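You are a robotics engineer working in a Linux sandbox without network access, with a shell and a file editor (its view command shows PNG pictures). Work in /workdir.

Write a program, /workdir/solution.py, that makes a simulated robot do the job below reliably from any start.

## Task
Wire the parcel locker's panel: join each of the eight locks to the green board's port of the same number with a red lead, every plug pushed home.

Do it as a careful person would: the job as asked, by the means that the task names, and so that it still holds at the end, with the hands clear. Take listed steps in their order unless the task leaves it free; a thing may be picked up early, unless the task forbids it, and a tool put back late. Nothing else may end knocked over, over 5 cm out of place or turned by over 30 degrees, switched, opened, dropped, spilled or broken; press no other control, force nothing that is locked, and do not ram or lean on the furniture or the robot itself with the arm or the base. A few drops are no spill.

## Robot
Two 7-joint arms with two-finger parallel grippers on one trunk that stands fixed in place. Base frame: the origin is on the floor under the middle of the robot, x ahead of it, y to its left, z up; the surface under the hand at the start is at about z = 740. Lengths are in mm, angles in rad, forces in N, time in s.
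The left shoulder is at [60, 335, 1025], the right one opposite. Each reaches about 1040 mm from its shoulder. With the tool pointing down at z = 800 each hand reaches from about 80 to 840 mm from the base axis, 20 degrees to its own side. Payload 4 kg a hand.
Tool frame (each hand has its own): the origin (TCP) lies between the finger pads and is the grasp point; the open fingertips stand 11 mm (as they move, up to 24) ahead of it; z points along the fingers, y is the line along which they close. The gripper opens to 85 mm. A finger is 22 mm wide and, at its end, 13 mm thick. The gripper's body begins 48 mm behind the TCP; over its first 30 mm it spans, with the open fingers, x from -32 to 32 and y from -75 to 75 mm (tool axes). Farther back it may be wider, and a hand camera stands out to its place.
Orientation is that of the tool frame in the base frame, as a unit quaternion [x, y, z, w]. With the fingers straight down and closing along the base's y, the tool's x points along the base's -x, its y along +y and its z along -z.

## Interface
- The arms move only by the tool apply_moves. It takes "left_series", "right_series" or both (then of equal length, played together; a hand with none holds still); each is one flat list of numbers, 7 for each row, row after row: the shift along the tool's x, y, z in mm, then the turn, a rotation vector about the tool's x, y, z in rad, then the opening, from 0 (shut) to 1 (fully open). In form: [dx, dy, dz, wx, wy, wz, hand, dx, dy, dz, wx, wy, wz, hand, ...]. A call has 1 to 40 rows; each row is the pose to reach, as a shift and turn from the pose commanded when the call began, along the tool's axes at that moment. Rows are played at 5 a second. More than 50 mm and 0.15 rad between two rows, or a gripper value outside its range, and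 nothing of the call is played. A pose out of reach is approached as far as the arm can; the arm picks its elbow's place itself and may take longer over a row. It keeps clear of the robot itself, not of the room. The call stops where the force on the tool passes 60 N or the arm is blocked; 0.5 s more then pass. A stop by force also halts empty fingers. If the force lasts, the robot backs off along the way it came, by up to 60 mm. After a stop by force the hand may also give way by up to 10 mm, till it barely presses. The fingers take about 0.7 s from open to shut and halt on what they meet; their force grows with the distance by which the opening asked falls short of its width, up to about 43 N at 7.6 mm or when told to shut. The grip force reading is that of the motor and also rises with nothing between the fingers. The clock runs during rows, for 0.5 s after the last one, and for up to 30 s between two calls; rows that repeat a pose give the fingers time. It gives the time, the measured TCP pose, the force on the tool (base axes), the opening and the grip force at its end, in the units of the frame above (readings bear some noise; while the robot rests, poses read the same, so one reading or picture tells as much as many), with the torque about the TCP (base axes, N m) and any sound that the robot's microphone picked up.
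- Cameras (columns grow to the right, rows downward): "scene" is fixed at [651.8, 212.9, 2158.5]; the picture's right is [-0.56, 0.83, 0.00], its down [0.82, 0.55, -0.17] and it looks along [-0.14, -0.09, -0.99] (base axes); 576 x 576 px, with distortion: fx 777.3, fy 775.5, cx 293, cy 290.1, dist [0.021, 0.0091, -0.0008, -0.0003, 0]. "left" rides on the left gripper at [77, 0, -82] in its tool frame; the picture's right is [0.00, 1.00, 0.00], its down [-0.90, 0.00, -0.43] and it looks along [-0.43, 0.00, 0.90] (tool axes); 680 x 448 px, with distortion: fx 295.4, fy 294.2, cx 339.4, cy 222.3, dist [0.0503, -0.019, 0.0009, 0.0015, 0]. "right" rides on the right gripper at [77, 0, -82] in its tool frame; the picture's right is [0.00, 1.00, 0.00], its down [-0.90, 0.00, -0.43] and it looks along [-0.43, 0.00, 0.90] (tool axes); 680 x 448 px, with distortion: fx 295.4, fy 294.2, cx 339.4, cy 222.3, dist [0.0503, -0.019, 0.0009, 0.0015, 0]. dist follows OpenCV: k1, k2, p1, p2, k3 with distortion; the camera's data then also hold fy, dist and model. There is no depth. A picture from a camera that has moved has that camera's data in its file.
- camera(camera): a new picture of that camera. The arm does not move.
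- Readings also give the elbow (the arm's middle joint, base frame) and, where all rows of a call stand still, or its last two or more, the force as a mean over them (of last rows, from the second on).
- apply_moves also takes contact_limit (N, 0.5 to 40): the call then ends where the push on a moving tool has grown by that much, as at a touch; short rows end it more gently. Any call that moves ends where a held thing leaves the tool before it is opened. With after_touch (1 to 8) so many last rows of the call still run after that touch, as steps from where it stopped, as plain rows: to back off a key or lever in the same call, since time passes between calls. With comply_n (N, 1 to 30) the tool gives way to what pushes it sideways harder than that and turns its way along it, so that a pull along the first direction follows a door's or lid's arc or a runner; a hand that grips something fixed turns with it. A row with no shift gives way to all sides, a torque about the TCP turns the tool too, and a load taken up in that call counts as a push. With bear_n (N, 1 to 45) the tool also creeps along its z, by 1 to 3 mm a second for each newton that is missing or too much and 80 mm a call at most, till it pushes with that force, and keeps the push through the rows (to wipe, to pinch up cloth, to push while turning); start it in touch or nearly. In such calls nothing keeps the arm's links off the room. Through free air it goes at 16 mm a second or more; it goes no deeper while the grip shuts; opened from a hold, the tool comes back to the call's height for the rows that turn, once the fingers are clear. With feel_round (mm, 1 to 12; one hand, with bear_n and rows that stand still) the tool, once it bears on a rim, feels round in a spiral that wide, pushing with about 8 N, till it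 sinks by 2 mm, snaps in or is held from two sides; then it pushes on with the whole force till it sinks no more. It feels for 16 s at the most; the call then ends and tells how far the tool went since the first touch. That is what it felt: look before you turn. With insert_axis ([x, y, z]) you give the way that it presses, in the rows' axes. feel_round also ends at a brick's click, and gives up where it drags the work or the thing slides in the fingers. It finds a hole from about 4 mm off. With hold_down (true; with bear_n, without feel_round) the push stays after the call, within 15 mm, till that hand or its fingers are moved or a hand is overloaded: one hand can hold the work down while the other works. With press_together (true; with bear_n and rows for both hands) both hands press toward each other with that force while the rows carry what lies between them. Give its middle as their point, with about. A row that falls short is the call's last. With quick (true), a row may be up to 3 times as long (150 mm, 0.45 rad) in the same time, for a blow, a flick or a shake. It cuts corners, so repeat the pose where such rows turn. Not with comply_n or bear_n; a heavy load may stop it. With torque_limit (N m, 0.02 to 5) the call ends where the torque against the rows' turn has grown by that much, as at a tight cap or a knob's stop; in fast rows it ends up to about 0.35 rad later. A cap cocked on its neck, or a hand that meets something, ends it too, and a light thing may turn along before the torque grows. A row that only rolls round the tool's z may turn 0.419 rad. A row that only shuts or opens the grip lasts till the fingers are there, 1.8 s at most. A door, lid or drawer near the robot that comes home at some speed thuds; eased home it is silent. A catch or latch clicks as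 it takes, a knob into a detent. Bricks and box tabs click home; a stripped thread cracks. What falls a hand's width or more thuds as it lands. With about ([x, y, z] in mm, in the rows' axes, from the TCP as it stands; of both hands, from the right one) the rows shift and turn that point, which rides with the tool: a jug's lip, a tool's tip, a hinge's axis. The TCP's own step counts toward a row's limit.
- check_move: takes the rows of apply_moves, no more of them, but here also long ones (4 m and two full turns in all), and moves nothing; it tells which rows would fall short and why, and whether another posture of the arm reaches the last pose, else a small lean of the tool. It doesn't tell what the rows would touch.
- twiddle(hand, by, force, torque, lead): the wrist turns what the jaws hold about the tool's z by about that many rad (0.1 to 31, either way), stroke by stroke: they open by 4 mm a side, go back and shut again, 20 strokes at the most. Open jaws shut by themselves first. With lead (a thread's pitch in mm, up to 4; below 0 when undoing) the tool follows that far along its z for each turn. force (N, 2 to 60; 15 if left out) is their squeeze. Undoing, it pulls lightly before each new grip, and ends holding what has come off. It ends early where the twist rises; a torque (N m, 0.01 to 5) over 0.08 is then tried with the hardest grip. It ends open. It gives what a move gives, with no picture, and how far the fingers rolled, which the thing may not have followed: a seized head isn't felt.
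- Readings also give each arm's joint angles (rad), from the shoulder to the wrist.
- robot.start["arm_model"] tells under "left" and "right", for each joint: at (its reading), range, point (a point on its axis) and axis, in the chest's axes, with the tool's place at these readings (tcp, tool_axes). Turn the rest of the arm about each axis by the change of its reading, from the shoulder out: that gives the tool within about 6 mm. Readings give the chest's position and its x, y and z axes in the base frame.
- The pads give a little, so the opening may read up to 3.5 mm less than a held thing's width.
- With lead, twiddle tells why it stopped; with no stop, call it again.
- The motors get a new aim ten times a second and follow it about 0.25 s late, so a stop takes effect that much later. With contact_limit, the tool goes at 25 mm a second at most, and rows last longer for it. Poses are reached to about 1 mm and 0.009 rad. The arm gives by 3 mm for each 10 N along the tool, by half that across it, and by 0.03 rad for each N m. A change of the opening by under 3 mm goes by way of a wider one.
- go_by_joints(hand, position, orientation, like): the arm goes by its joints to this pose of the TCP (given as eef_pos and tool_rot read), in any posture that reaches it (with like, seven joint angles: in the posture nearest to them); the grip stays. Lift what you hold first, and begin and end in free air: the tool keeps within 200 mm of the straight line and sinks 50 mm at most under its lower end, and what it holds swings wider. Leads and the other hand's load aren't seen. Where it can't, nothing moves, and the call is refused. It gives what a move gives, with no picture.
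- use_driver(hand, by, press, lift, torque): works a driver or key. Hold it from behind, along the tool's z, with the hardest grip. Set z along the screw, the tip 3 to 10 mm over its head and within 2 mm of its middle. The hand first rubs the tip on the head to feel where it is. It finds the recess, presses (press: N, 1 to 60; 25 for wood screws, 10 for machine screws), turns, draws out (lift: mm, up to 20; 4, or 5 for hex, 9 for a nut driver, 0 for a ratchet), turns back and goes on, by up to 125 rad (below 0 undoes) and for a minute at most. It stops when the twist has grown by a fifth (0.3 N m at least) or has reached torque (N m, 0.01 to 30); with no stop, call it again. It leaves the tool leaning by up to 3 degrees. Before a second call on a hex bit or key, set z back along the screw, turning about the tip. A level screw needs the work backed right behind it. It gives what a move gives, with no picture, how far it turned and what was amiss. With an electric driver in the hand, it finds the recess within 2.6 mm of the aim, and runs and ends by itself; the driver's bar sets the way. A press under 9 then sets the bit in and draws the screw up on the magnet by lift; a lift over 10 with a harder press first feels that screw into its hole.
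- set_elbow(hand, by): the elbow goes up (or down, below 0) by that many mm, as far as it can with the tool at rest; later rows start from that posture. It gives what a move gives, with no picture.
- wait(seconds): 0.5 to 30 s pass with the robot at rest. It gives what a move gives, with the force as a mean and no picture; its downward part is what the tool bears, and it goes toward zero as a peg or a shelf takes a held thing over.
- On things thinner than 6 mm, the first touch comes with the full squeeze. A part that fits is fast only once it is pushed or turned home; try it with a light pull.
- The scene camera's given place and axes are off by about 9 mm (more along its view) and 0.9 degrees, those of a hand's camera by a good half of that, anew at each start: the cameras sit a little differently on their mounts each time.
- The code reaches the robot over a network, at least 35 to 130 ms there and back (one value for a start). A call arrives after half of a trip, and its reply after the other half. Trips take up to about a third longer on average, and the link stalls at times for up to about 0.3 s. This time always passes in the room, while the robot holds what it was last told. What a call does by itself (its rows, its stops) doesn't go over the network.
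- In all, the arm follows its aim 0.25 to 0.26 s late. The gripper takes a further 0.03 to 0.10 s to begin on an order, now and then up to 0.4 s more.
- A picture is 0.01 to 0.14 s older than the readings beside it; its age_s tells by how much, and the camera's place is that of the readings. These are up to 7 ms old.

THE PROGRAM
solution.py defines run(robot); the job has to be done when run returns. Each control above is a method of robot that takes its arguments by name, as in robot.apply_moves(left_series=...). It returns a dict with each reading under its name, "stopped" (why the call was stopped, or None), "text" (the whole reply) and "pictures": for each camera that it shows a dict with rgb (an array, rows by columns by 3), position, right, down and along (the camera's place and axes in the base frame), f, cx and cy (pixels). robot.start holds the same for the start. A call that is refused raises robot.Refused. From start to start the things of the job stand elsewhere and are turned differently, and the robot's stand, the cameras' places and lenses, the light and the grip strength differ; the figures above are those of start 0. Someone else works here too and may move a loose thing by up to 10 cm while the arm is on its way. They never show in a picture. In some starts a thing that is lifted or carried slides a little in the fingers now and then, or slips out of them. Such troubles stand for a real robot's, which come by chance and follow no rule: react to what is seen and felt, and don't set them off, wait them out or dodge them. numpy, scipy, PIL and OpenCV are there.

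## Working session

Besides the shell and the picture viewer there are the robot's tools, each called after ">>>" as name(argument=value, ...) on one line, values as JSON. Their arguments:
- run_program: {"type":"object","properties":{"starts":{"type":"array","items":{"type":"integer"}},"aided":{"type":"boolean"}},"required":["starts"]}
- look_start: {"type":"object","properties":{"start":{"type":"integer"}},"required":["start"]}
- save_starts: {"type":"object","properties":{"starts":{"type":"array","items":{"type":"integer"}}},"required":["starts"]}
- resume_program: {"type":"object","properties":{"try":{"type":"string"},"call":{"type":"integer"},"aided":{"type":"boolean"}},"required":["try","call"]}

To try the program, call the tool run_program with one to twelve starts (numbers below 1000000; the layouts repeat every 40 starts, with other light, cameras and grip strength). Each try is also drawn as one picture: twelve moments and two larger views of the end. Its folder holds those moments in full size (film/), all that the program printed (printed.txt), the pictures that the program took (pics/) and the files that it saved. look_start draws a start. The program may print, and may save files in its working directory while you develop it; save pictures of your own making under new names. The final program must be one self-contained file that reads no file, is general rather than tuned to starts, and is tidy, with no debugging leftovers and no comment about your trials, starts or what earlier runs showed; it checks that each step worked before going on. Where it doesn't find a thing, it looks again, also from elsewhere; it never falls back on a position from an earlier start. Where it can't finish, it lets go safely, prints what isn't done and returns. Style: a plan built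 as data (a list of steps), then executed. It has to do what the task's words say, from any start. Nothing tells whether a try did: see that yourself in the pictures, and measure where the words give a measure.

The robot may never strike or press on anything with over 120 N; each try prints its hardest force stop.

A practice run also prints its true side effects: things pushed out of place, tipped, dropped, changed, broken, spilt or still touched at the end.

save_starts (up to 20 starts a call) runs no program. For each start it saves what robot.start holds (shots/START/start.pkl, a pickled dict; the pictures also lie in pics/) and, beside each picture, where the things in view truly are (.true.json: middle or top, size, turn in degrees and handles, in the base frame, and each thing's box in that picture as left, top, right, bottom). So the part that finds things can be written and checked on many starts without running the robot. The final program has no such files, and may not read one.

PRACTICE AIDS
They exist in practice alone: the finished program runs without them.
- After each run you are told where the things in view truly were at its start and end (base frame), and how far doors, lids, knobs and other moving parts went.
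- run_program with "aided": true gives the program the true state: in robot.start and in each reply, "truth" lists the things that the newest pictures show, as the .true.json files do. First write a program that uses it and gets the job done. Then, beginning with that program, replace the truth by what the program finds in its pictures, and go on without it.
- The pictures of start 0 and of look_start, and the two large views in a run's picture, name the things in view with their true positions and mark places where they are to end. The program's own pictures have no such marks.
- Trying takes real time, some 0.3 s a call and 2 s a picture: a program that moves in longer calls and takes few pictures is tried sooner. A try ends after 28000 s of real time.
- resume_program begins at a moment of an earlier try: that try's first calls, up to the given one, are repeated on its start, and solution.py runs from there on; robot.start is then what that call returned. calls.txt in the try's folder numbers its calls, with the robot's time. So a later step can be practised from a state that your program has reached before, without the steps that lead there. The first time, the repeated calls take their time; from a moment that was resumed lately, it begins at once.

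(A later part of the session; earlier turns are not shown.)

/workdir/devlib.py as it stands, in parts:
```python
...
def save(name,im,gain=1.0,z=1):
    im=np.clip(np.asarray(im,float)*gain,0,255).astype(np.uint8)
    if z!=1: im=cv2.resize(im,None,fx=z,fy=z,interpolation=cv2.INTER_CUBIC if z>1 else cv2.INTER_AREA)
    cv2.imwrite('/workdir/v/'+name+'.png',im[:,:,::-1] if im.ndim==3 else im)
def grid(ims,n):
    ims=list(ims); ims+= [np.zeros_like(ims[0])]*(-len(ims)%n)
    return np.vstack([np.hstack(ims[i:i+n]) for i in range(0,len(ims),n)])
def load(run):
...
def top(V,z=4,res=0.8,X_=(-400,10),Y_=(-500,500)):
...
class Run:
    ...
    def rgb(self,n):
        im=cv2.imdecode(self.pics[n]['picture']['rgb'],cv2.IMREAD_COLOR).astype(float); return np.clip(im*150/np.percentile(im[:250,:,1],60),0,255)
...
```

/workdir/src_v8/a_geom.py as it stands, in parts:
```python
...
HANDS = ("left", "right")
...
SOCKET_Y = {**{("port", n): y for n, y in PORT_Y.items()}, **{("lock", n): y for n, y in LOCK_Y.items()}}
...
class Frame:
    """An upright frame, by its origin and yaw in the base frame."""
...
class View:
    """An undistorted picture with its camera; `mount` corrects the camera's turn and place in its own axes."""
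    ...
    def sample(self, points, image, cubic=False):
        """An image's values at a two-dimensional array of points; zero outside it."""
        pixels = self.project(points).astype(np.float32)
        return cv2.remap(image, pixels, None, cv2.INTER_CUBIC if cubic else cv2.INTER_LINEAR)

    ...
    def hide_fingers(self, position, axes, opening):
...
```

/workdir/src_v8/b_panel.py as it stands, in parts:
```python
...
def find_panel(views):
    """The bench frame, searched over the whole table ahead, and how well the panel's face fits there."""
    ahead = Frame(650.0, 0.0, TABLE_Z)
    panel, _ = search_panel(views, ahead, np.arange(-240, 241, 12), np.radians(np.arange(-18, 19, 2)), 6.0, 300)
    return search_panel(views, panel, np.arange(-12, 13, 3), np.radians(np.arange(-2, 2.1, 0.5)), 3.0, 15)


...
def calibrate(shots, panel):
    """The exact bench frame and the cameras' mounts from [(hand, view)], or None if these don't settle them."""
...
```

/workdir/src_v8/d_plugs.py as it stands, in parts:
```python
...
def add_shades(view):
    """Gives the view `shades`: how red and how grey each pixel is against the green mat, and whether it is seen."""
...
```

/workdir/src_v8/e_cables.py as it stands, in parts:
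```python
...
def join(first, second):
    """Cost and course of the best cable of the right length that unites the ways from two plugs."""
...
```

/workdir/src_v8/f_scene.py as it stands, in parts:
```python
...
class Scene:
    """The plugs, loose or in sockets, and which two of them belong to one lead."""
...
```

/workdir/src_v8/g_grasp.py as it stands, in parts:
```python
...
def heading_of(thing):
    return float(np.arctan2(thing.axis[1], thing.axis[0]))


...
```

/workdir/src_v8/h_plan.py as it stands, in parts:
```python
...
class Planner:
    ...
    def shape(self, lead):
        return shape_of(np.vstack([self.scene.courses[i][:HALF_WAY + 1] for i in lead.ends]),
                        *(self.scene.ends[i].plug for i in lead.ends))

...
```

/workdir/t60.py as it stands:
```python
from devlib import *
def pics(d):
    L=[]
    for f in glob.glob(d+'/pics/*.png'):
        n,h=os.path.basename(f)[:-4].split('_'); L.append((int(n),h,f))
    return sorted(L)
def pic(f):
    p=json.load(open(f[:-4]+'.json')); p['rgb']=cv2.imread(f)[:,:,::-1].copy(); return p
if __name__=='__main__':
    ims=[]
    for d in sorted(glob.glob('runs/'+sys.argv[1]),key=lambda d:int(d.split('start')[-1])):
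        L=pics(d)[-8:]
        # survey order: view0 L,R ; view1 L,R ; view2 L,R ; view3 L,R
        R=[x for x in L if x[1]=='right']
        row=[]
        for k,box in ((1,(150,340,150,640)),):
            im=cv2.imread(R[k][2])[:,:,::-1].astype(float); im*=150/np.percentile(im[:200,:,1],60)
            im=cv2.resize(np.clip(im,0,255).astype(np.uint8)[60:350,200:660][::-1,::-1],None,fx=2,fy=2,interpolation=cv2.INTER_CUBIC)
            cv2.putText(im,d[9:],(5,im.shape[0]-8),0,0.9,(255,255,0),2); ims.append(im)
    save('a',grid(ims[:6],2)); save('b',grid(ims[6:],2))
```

View /workdir/v/a.png

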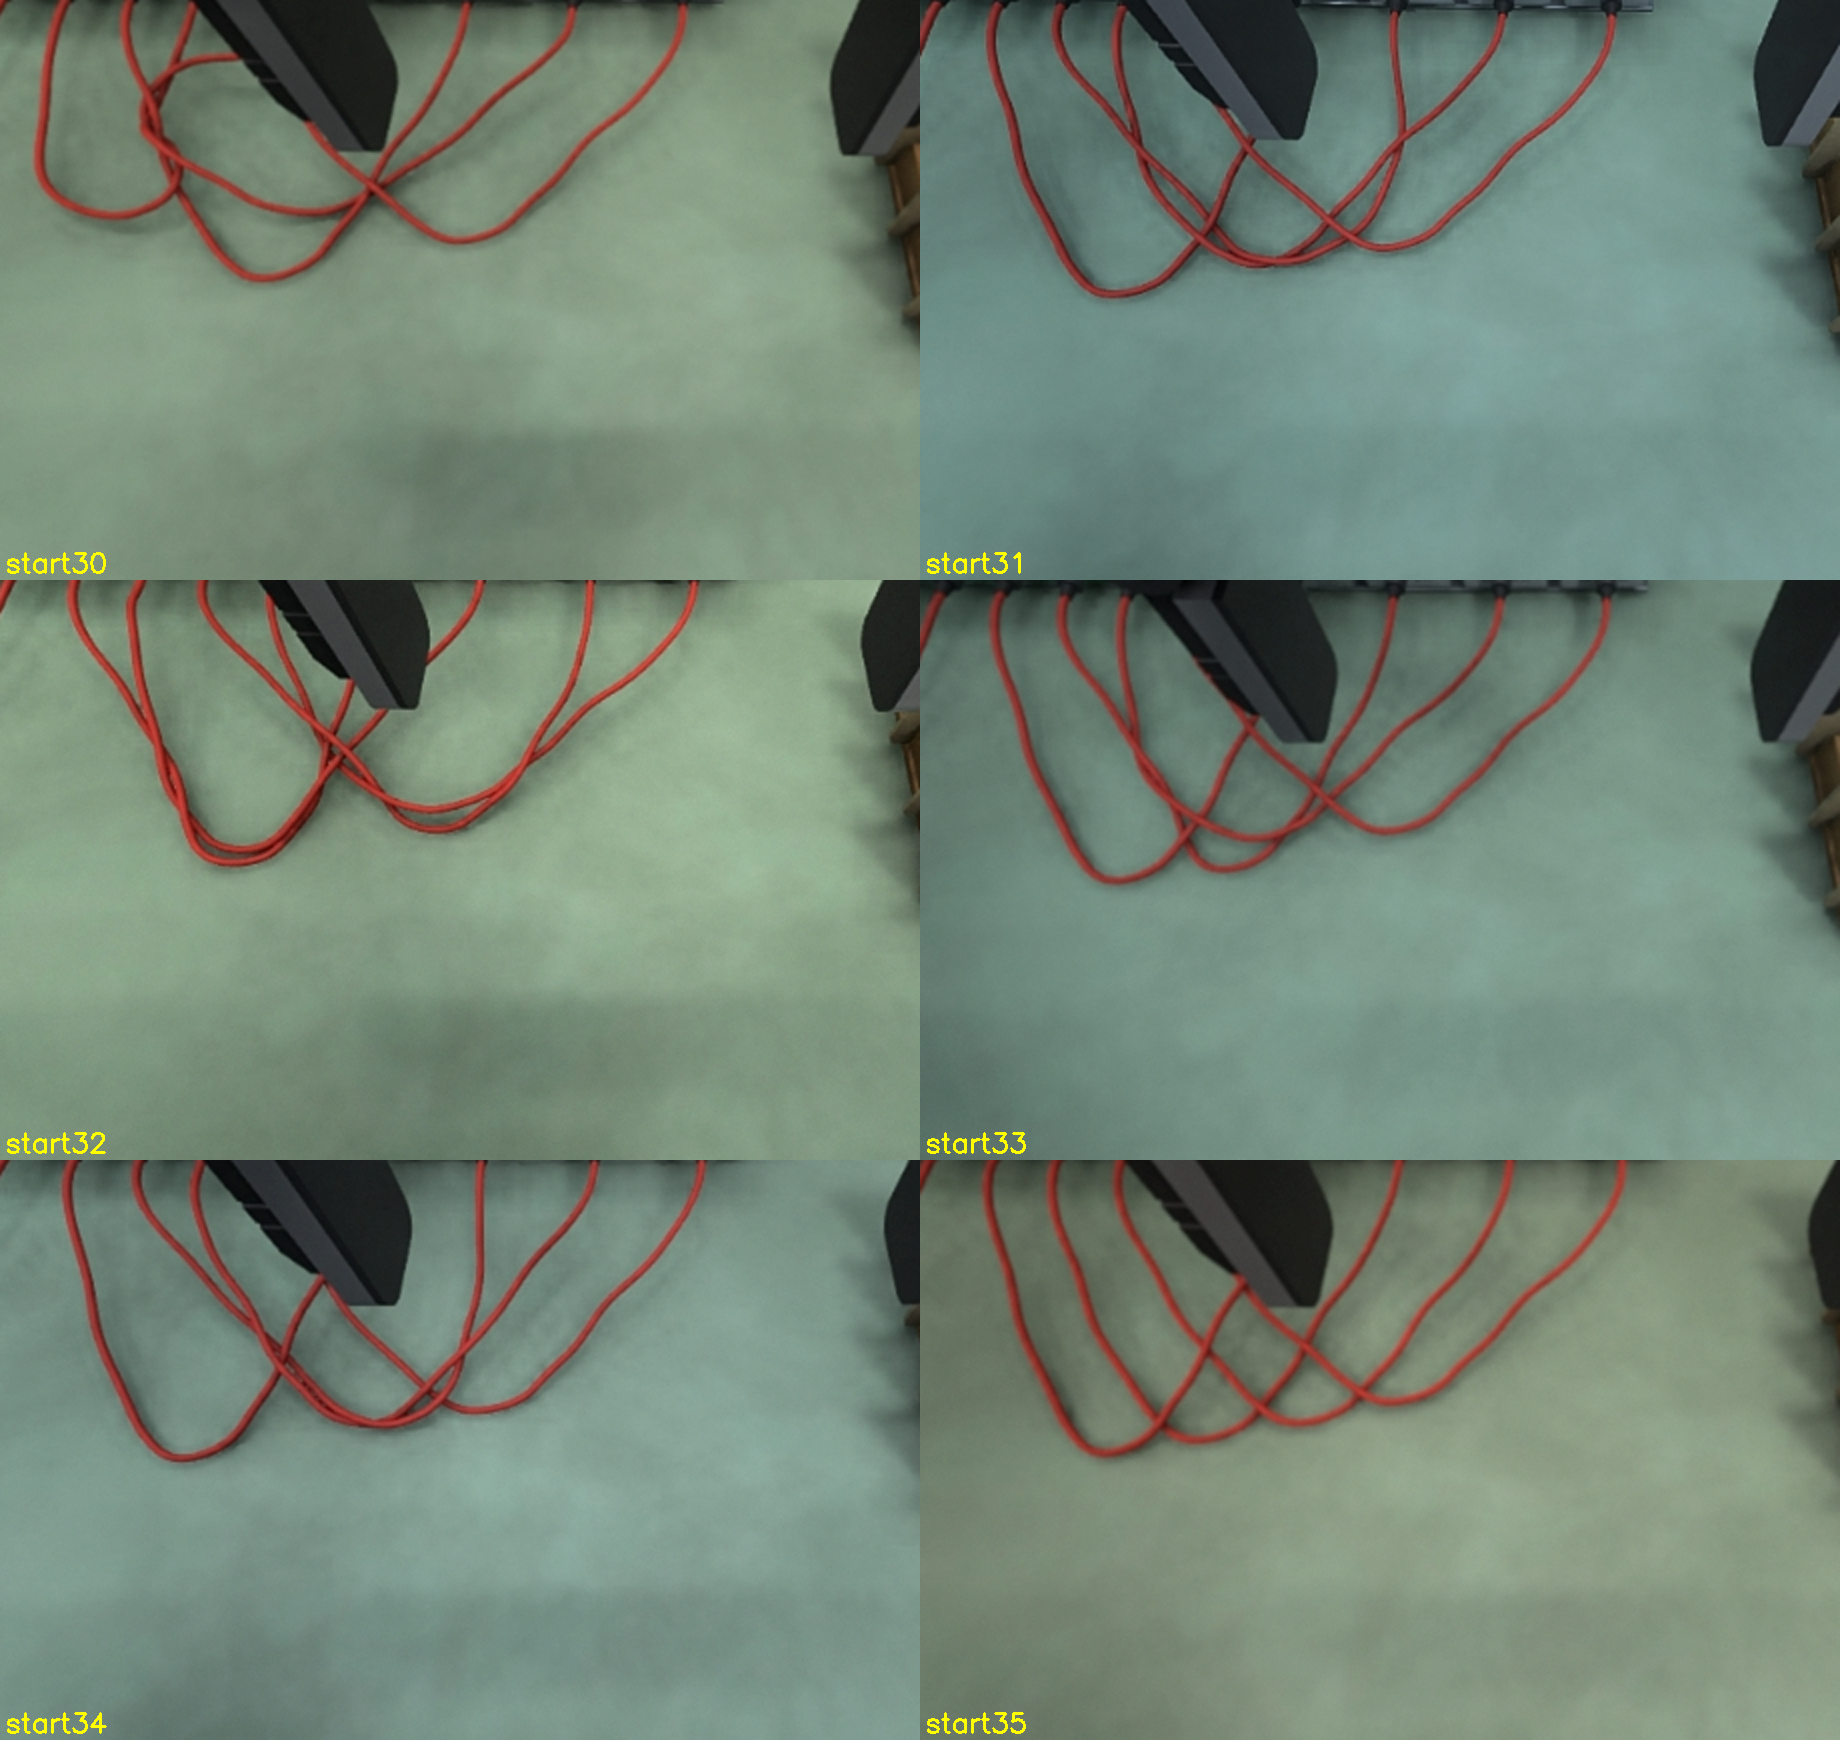

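View /workdir/v/b.png

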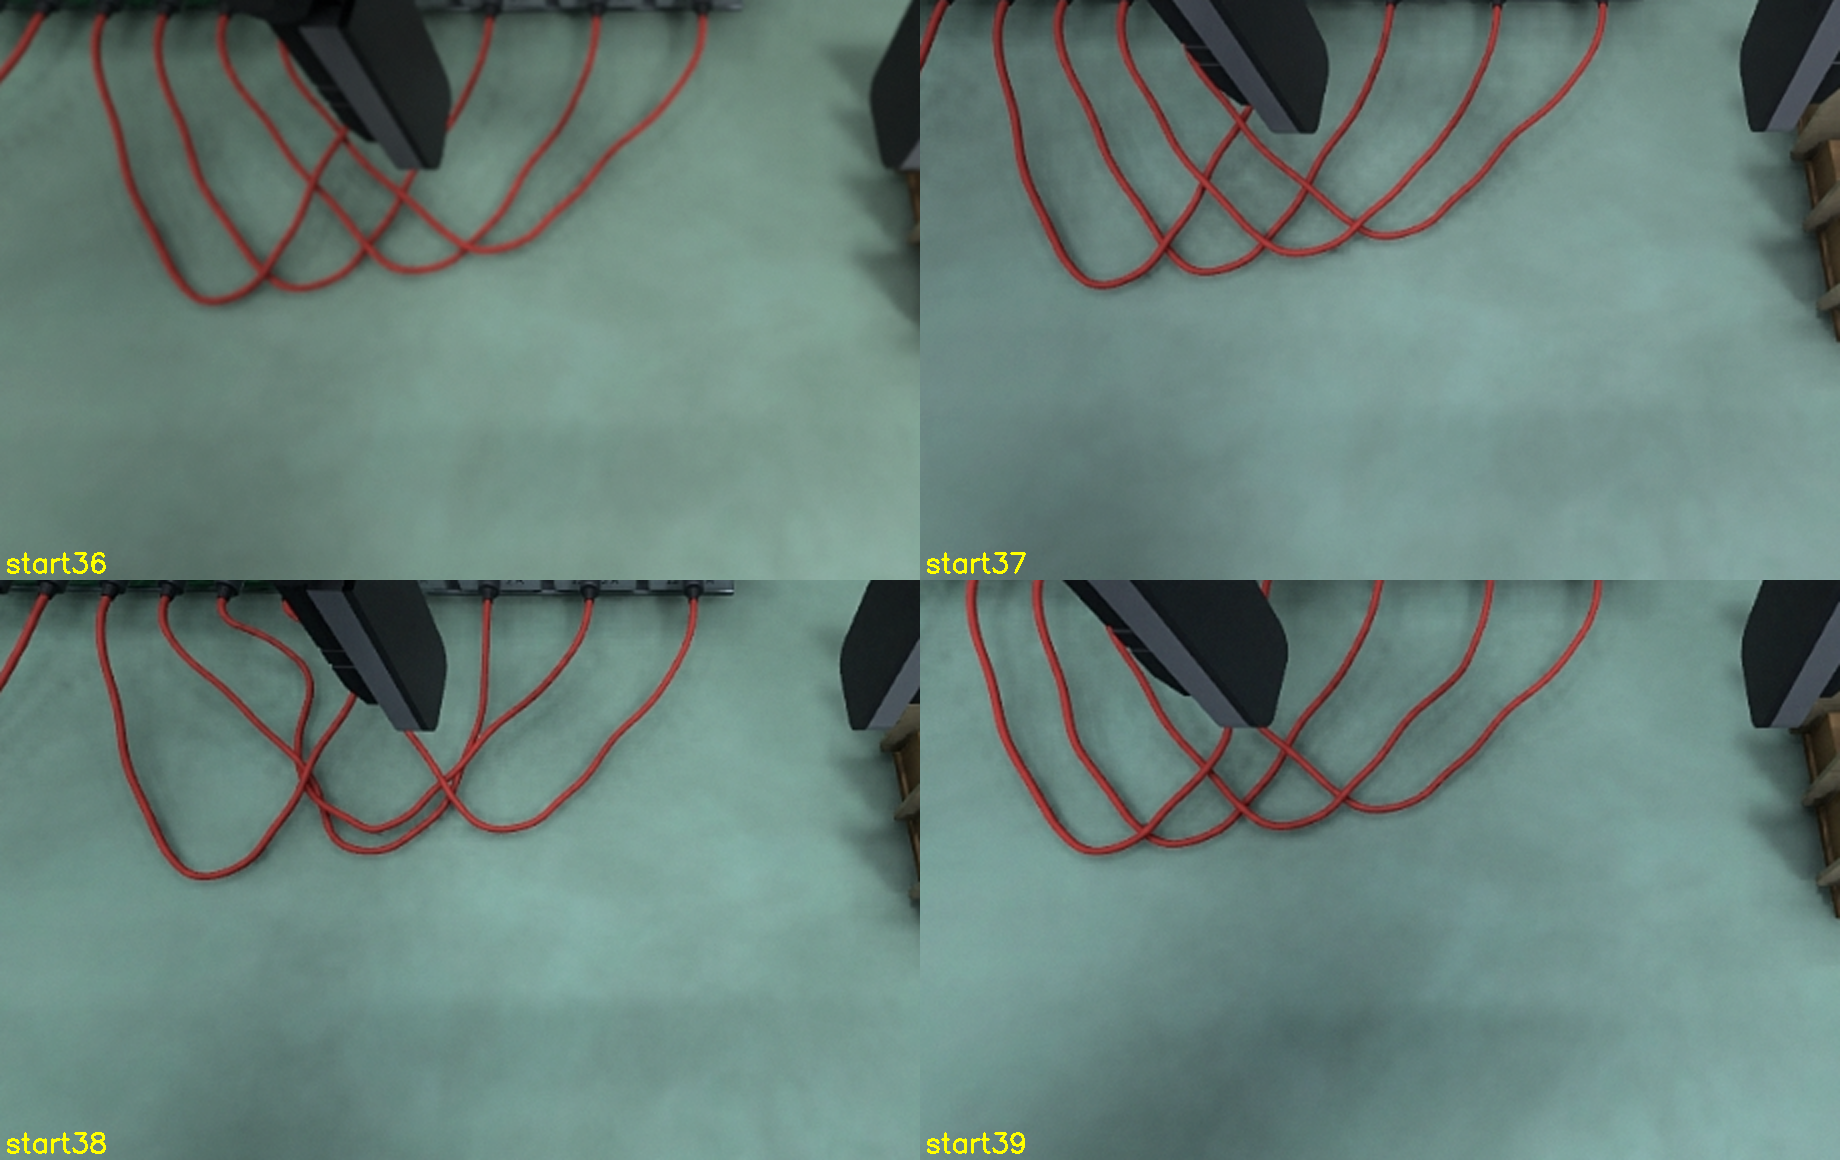

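>>> save_starts(starts=[30,31,32,33,34,35,36,37,38,39])

```text
shots/30: start.pkl, pics/000_scene.true.json, pics/000_right.true.json, pics/000_left.true.json
shots/31: start.pkl, pics/000_scene.true.json, pics/000_right.true.json, pics/000_left.true.json
shots/32: start.pkl, pics/000_scene.true.json, pics/000_right.true.json, pics/000_left.true.json
shots/33: start.pkl, pics/000_scene.true.json, pics/000_right.true.json, pics/000_left.true.json
shots/34: start.pkl, pics/000_scene.true.json, pics/000_right.true.json, pics/000_left.true.json
shots/35: start.pkl, pics/000_scene.true.json, pics/000_right.true.json, pics/000_left.true.json
shots/36: start.pkl, pics/000_scene.true.json, pics/000_right.true.json, pics/000_left.true.json
shots/37: start.pkl, pics/000_scene.true.json, pics/000_right.true.json, pics/000_left.true.json
shots/38: start.pkl, pics/000_scene.true.json, pics/000_right.true.json, pics/000_left.true.json
shots/39: start.pkl, pics/000_scene.true.json, pics/000_right.true.json, pics/000_left.true.json
```

```bash
cd /workdir; cat > clean.py <<'E'
"""offline access to a run of the clean build"""
from devlib import *
from t60 import pics,pic
class Clean:
    def __init__(self,d):
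        self.d=d; self.start=int(d.split('start')[-1]); self.L=pics(d)
        s=pickle.load(open(f'shots/{self.start}/start.pkl','rb')); self.rel={}
        for h in HANDS:
            p=s['pictures'][h]; A=View(p).given; R=Rotation.from_quat(s[h+'_tool_rot']).as_matrix()
            self.rel[h]=(A[1].T@(np.array(s[h+'_eef_pos'])-A[0]),A[1].T@R)
        self.P=[x for x in self.L if x[0]>0]
        c=d+'/cal.pkl'
        if not os.path.exists(c):
            panel,score=find_panel([View(s['pictures'][h]) for h in HANDS])
            F,m=calibrate([(h,self.view(f,h,Frame(),np.zeros(6))) for n,h,f in self.P[:8]],panel)
            pickle.dump((F.values,m),open(c,'wb'))
        v,self.m=pickle.load(open(c,'rb')); self.F=Frame(*v)
        L=[l.split() for l in open(d+'/calls.txt')]
        cams=[int(l[0]) for l in L if l[3]=='camera']; assert len(cams)==len(self.P),(len(cams),len(self.P))
        self.bycall=dict(zip(cams,self.P))
        import re
        t=''.join({'apply_moves':'m','wait':'w','camera':'c','go_by_joints':'J'}[l[3]] for l in L)
        self.surveys=[[k+1 for k in range(m.start(),m.end()) if t[k]=='c'] for m in re.finditer(r'(?:mJ*m?wcc){4}',t)][1:]
    def view(self,f,h,F=None,m=None,opening=85.):
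        v=View(pic(f),self.m[h] if m is None else m,F or self.F); p,A=v.given
        v.tool=(p+A@self.rel[h][0],A@self.rel[h][1]); v.hide_fingers(*v.tool,opening); v.hand=h; return v
    def views(self,k): return [add_shades(self.view(self.bycall[c][2],self.bycall[c][1])) for c in self.surveys[k]]
def nm(S,i):
    e=S.ends[i]
    return (e.socket[0][0].upper()+str(e.socket[1])) if e.socket else '%d(%.0f,%.0f,%.0f|%.0f)'%(i,*e.plug.middle,np.degrees(heading_of(e.plug)))
def desc(S): return ' ; '.join(f'{nm(S,l.ends[0])}-{nm(S,l.ends[1])} {l.cost:.0f}/{l.margin:.0f}' for l in S.leads)
E
cat > t61.py <<'E'
from clean import *
ims=[];faces=[]
for d in sorted(glob.glob('runs/'+sys.argv[1]),key=lambda d:int(d.split('start')[-1])):
    C=Clean(d); V=C.views(-1)
    Scene.as_coiled=lambda s:0.0
    S=Scene(V,set(),None)
    print(d,C.F.values,len(C.surveys),'filled',len(S.filled),'ends',len(S.ends)); print('  ',desc(S)); print('   out',np.array([S.seats[s][0] for s in SOCKET_Y]).round(1),flush=True)
    im,px=top(V,18,0.88,(-215,25),(-410,410)); cv2.putText(im,d[9:],(5,im.shape[0]-8),0,0.7,(255,255,0),2); ims.append(im)
    # the face, from the calibration views
    ys,zs=np.meshgrid(np.arange(400,-400,-0.43),np.arange(84,22,-0.43)); pts=np.dstack([0*ys,ys,zs]); acc=np.zeros(pts.shape); best=np.zeros(ys.shape)
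    for n,h,f in C.P[:8]:
        v=C.view(f,h); r=pts-v.position; w=(v.sample(pts,v.clear)>.99)*r[...,0]/np.linalg.norm(r,axis=-1)**3; m=w>best
        acc[m]=v.sample(pts,v.rgb,True)[m]*190/np.median(v.rgb[...,1][v.clear>0]); best=np.maximum(best,w)
    faces.append(np.clip(acc,0,255))
save('a',grid(ims,2)); save('b',np.vstack(faces))
E
time python3 t61.py '026_start*'
```

```text
runs/026_start30 [629.69  79.19 739.95   0.  ] 18 filled 16 ends 16
   P8-L8 13/47 ; P7-L7 22/33 ; P6-L6 14/33 ; P5-L5 21/50 ; P4-L4 14/40 ; P3-L3 13/40 ; P2-L2 13/43 ; P1-L1 14/50
   out [-1.6 -1.3 -1.3 -1.8 -1.3 -1.5 -0.4 -1.3 -1.2 -1.2 -1.4 -1.3 -1.4 -2.  -0.3 -1.7]
runs/026_start31 [680.13 -19.21 739.47  -0.  ] 18 filled 16 ends 16
   P8-L8 12/43 ; P7-L7 13/8 ; P6-L6 14/8 ; P5-L5 14/43 ; P4-L4 13/8 ; P3-L3 14/8 ; P2-L2 14/43 ; P1-L1 14/50
   out [-1.  -0.9 -0.9 -0.7 -0.9 -1.  -0.9 -0.8 -0.6 -0.6 -0.9 -1.2 -0.9 -1.3 -1.5 -1.5]
runs/026_start32 [629.41  80.29 740.06   0.  ] 20 filled 16 ends 16
   P8-L8 16/25 ; P7-L7 15/25 ; P6-L6 13/13 ; P5-L5 16/13 ; P4-L4 16/11 ; P3-L3 13/42 ; P2-L2 16/42 ; P1-L1 16/11
   out [-1.3 -1.6 -0.5 -1.4 -1.4 -1.1 -1.3 -1.1 -1.4 -1.3 -2.1 -1.6 -1.4 -1.7 -2.  -1.6]
runs/026_start33 [580.36 -69.78 739.28   0.  ] 19 filled 16 ends 16
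   P8-L8 14/43 ; P7-L7 15/9 ; P6-L6 14/9 ; P5-L5 12/18 ; P4-L4 17/20 ; P3-L3 15/11 ; P2-L2 16/11 ; P1-L1 15/38
   out [-0.7 -1.2 -0.4 -0.4 -1.   0.6  0.8 -0.5 -0.3  0.2 -0.1 -0.5  0.  -0.5 -0.3 -0.4]
runs/026_start34 [679.44 -19.46 739.67  -0.  ] 20 filled 16 ends 16
   P8-L8 18/40 ; P7-L7 14/10 ; P6-L6 17/14 ; P5-L5 16/10 ; P4-L4 13/44 ; P3-L3 15/44 ; P2-L2 19/44 ; P1-L1 13/50
   out [-1.5 -0.9 -1.  -2.7 -1.  -1.1 -1.3 -1.2 -1.1 -1.2 -1.2 -1.3 -1.2 -1.3 -1.2 -1.6]
runs/026_start35 [680.06 -68.96 739.68   0.  ] 20 filled 16 ends 16
   P8-L8 13/50 ; P7-L7 15/50 ; P6-L6 13/45 ; P5-L5 14/45 ; P4-L4 14/50 ; P3-L3 23/32 ; P2-L2 14/32 ; P1-L1 15/40
   out [-1.3 -1.3 -1.6 -1.2 -1.4 -1.1 -1.1 -1.1 -0.5 -1.1 -0.3 -1.1 -0.9 -1.4 -2.2 -1.8]
runs/026_start36 [729.92 -70.55 739.93   0.  ] 22 filled 16 ends 16
   P8-L8 15/50 ; P7-L7 18/21 ; P6-L6 17/21 ; P5-L5 17/40 ; P4-L4 15/7 ; P3-L3 11/7 ; P2-L2 13/43 ; P1-L1 16/14
   out [-0.5 -0.9 -0.7 -1.3 -0.7 -1.1 -1.  -1.3 -0.6  0.4 -0.1 -0.6 -1.3 -0.9 -1.4 -1.3]
runs/026_start37 [629.09 -19.69 739.96   0.  ] 22 filled 16 ends 16
   P8-L8 13/42 ; P7-L7 11/42 ; P6-L6 15/43 ; P5-L5 15/42 ; P4-L4 17/10 ; P3-L3 15/10 ; P2-L2 14/43 ; P1-L1 14/50
   out [ 0.4 -1.  -0.2 -1.1 -0.7 -1.5 -1.1 -1.  -1.2 -1.3 -1.3 -1.2 -1.3 -0.9 -0.1 -1.6]
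runs/026_start38 [678.91  30.19 739.89   0.  ] 34 filled 16 ends 16
   P8-L8 18/28 ; P7-L7 22/3 ; P6-L6 16/3 ; P5-L5 16/32 ; P4-L4 13/42 ; P3-L3 14/41 ; P2-L2 14/41 ; P1-L1 13/50
   out [-0.5 -0.9 -0.4 -1.3 -0.7 -0.8 -0.1  0.8 -0.8 -0.7 -0.  -0.6 -0.6 -0.6 -0.4 -0.6]
runs/026_start39 [ 630.06 -119.69  739.93   -0.  ] 20 filled 16 ends 16
   P8-L8 13/47 ; P7-L7 13/44 ; P6-L6 15/44 ; P5-L5 12/47 ; P4-L4 13/8 ; P3-L3 13/8 ; P2-L2 12/13 ; P1-L1 13/50
   out [-1.  -0.8 -1.1 -0.5 -1.1 -0.7 -0.7 -0.6 -1.8 -0.7 -0.8 -0.9 -1.  -0.8 -0.5 -0.3]
real	1m15.391s
user	1m14.364s
sys	0m4.314s
```

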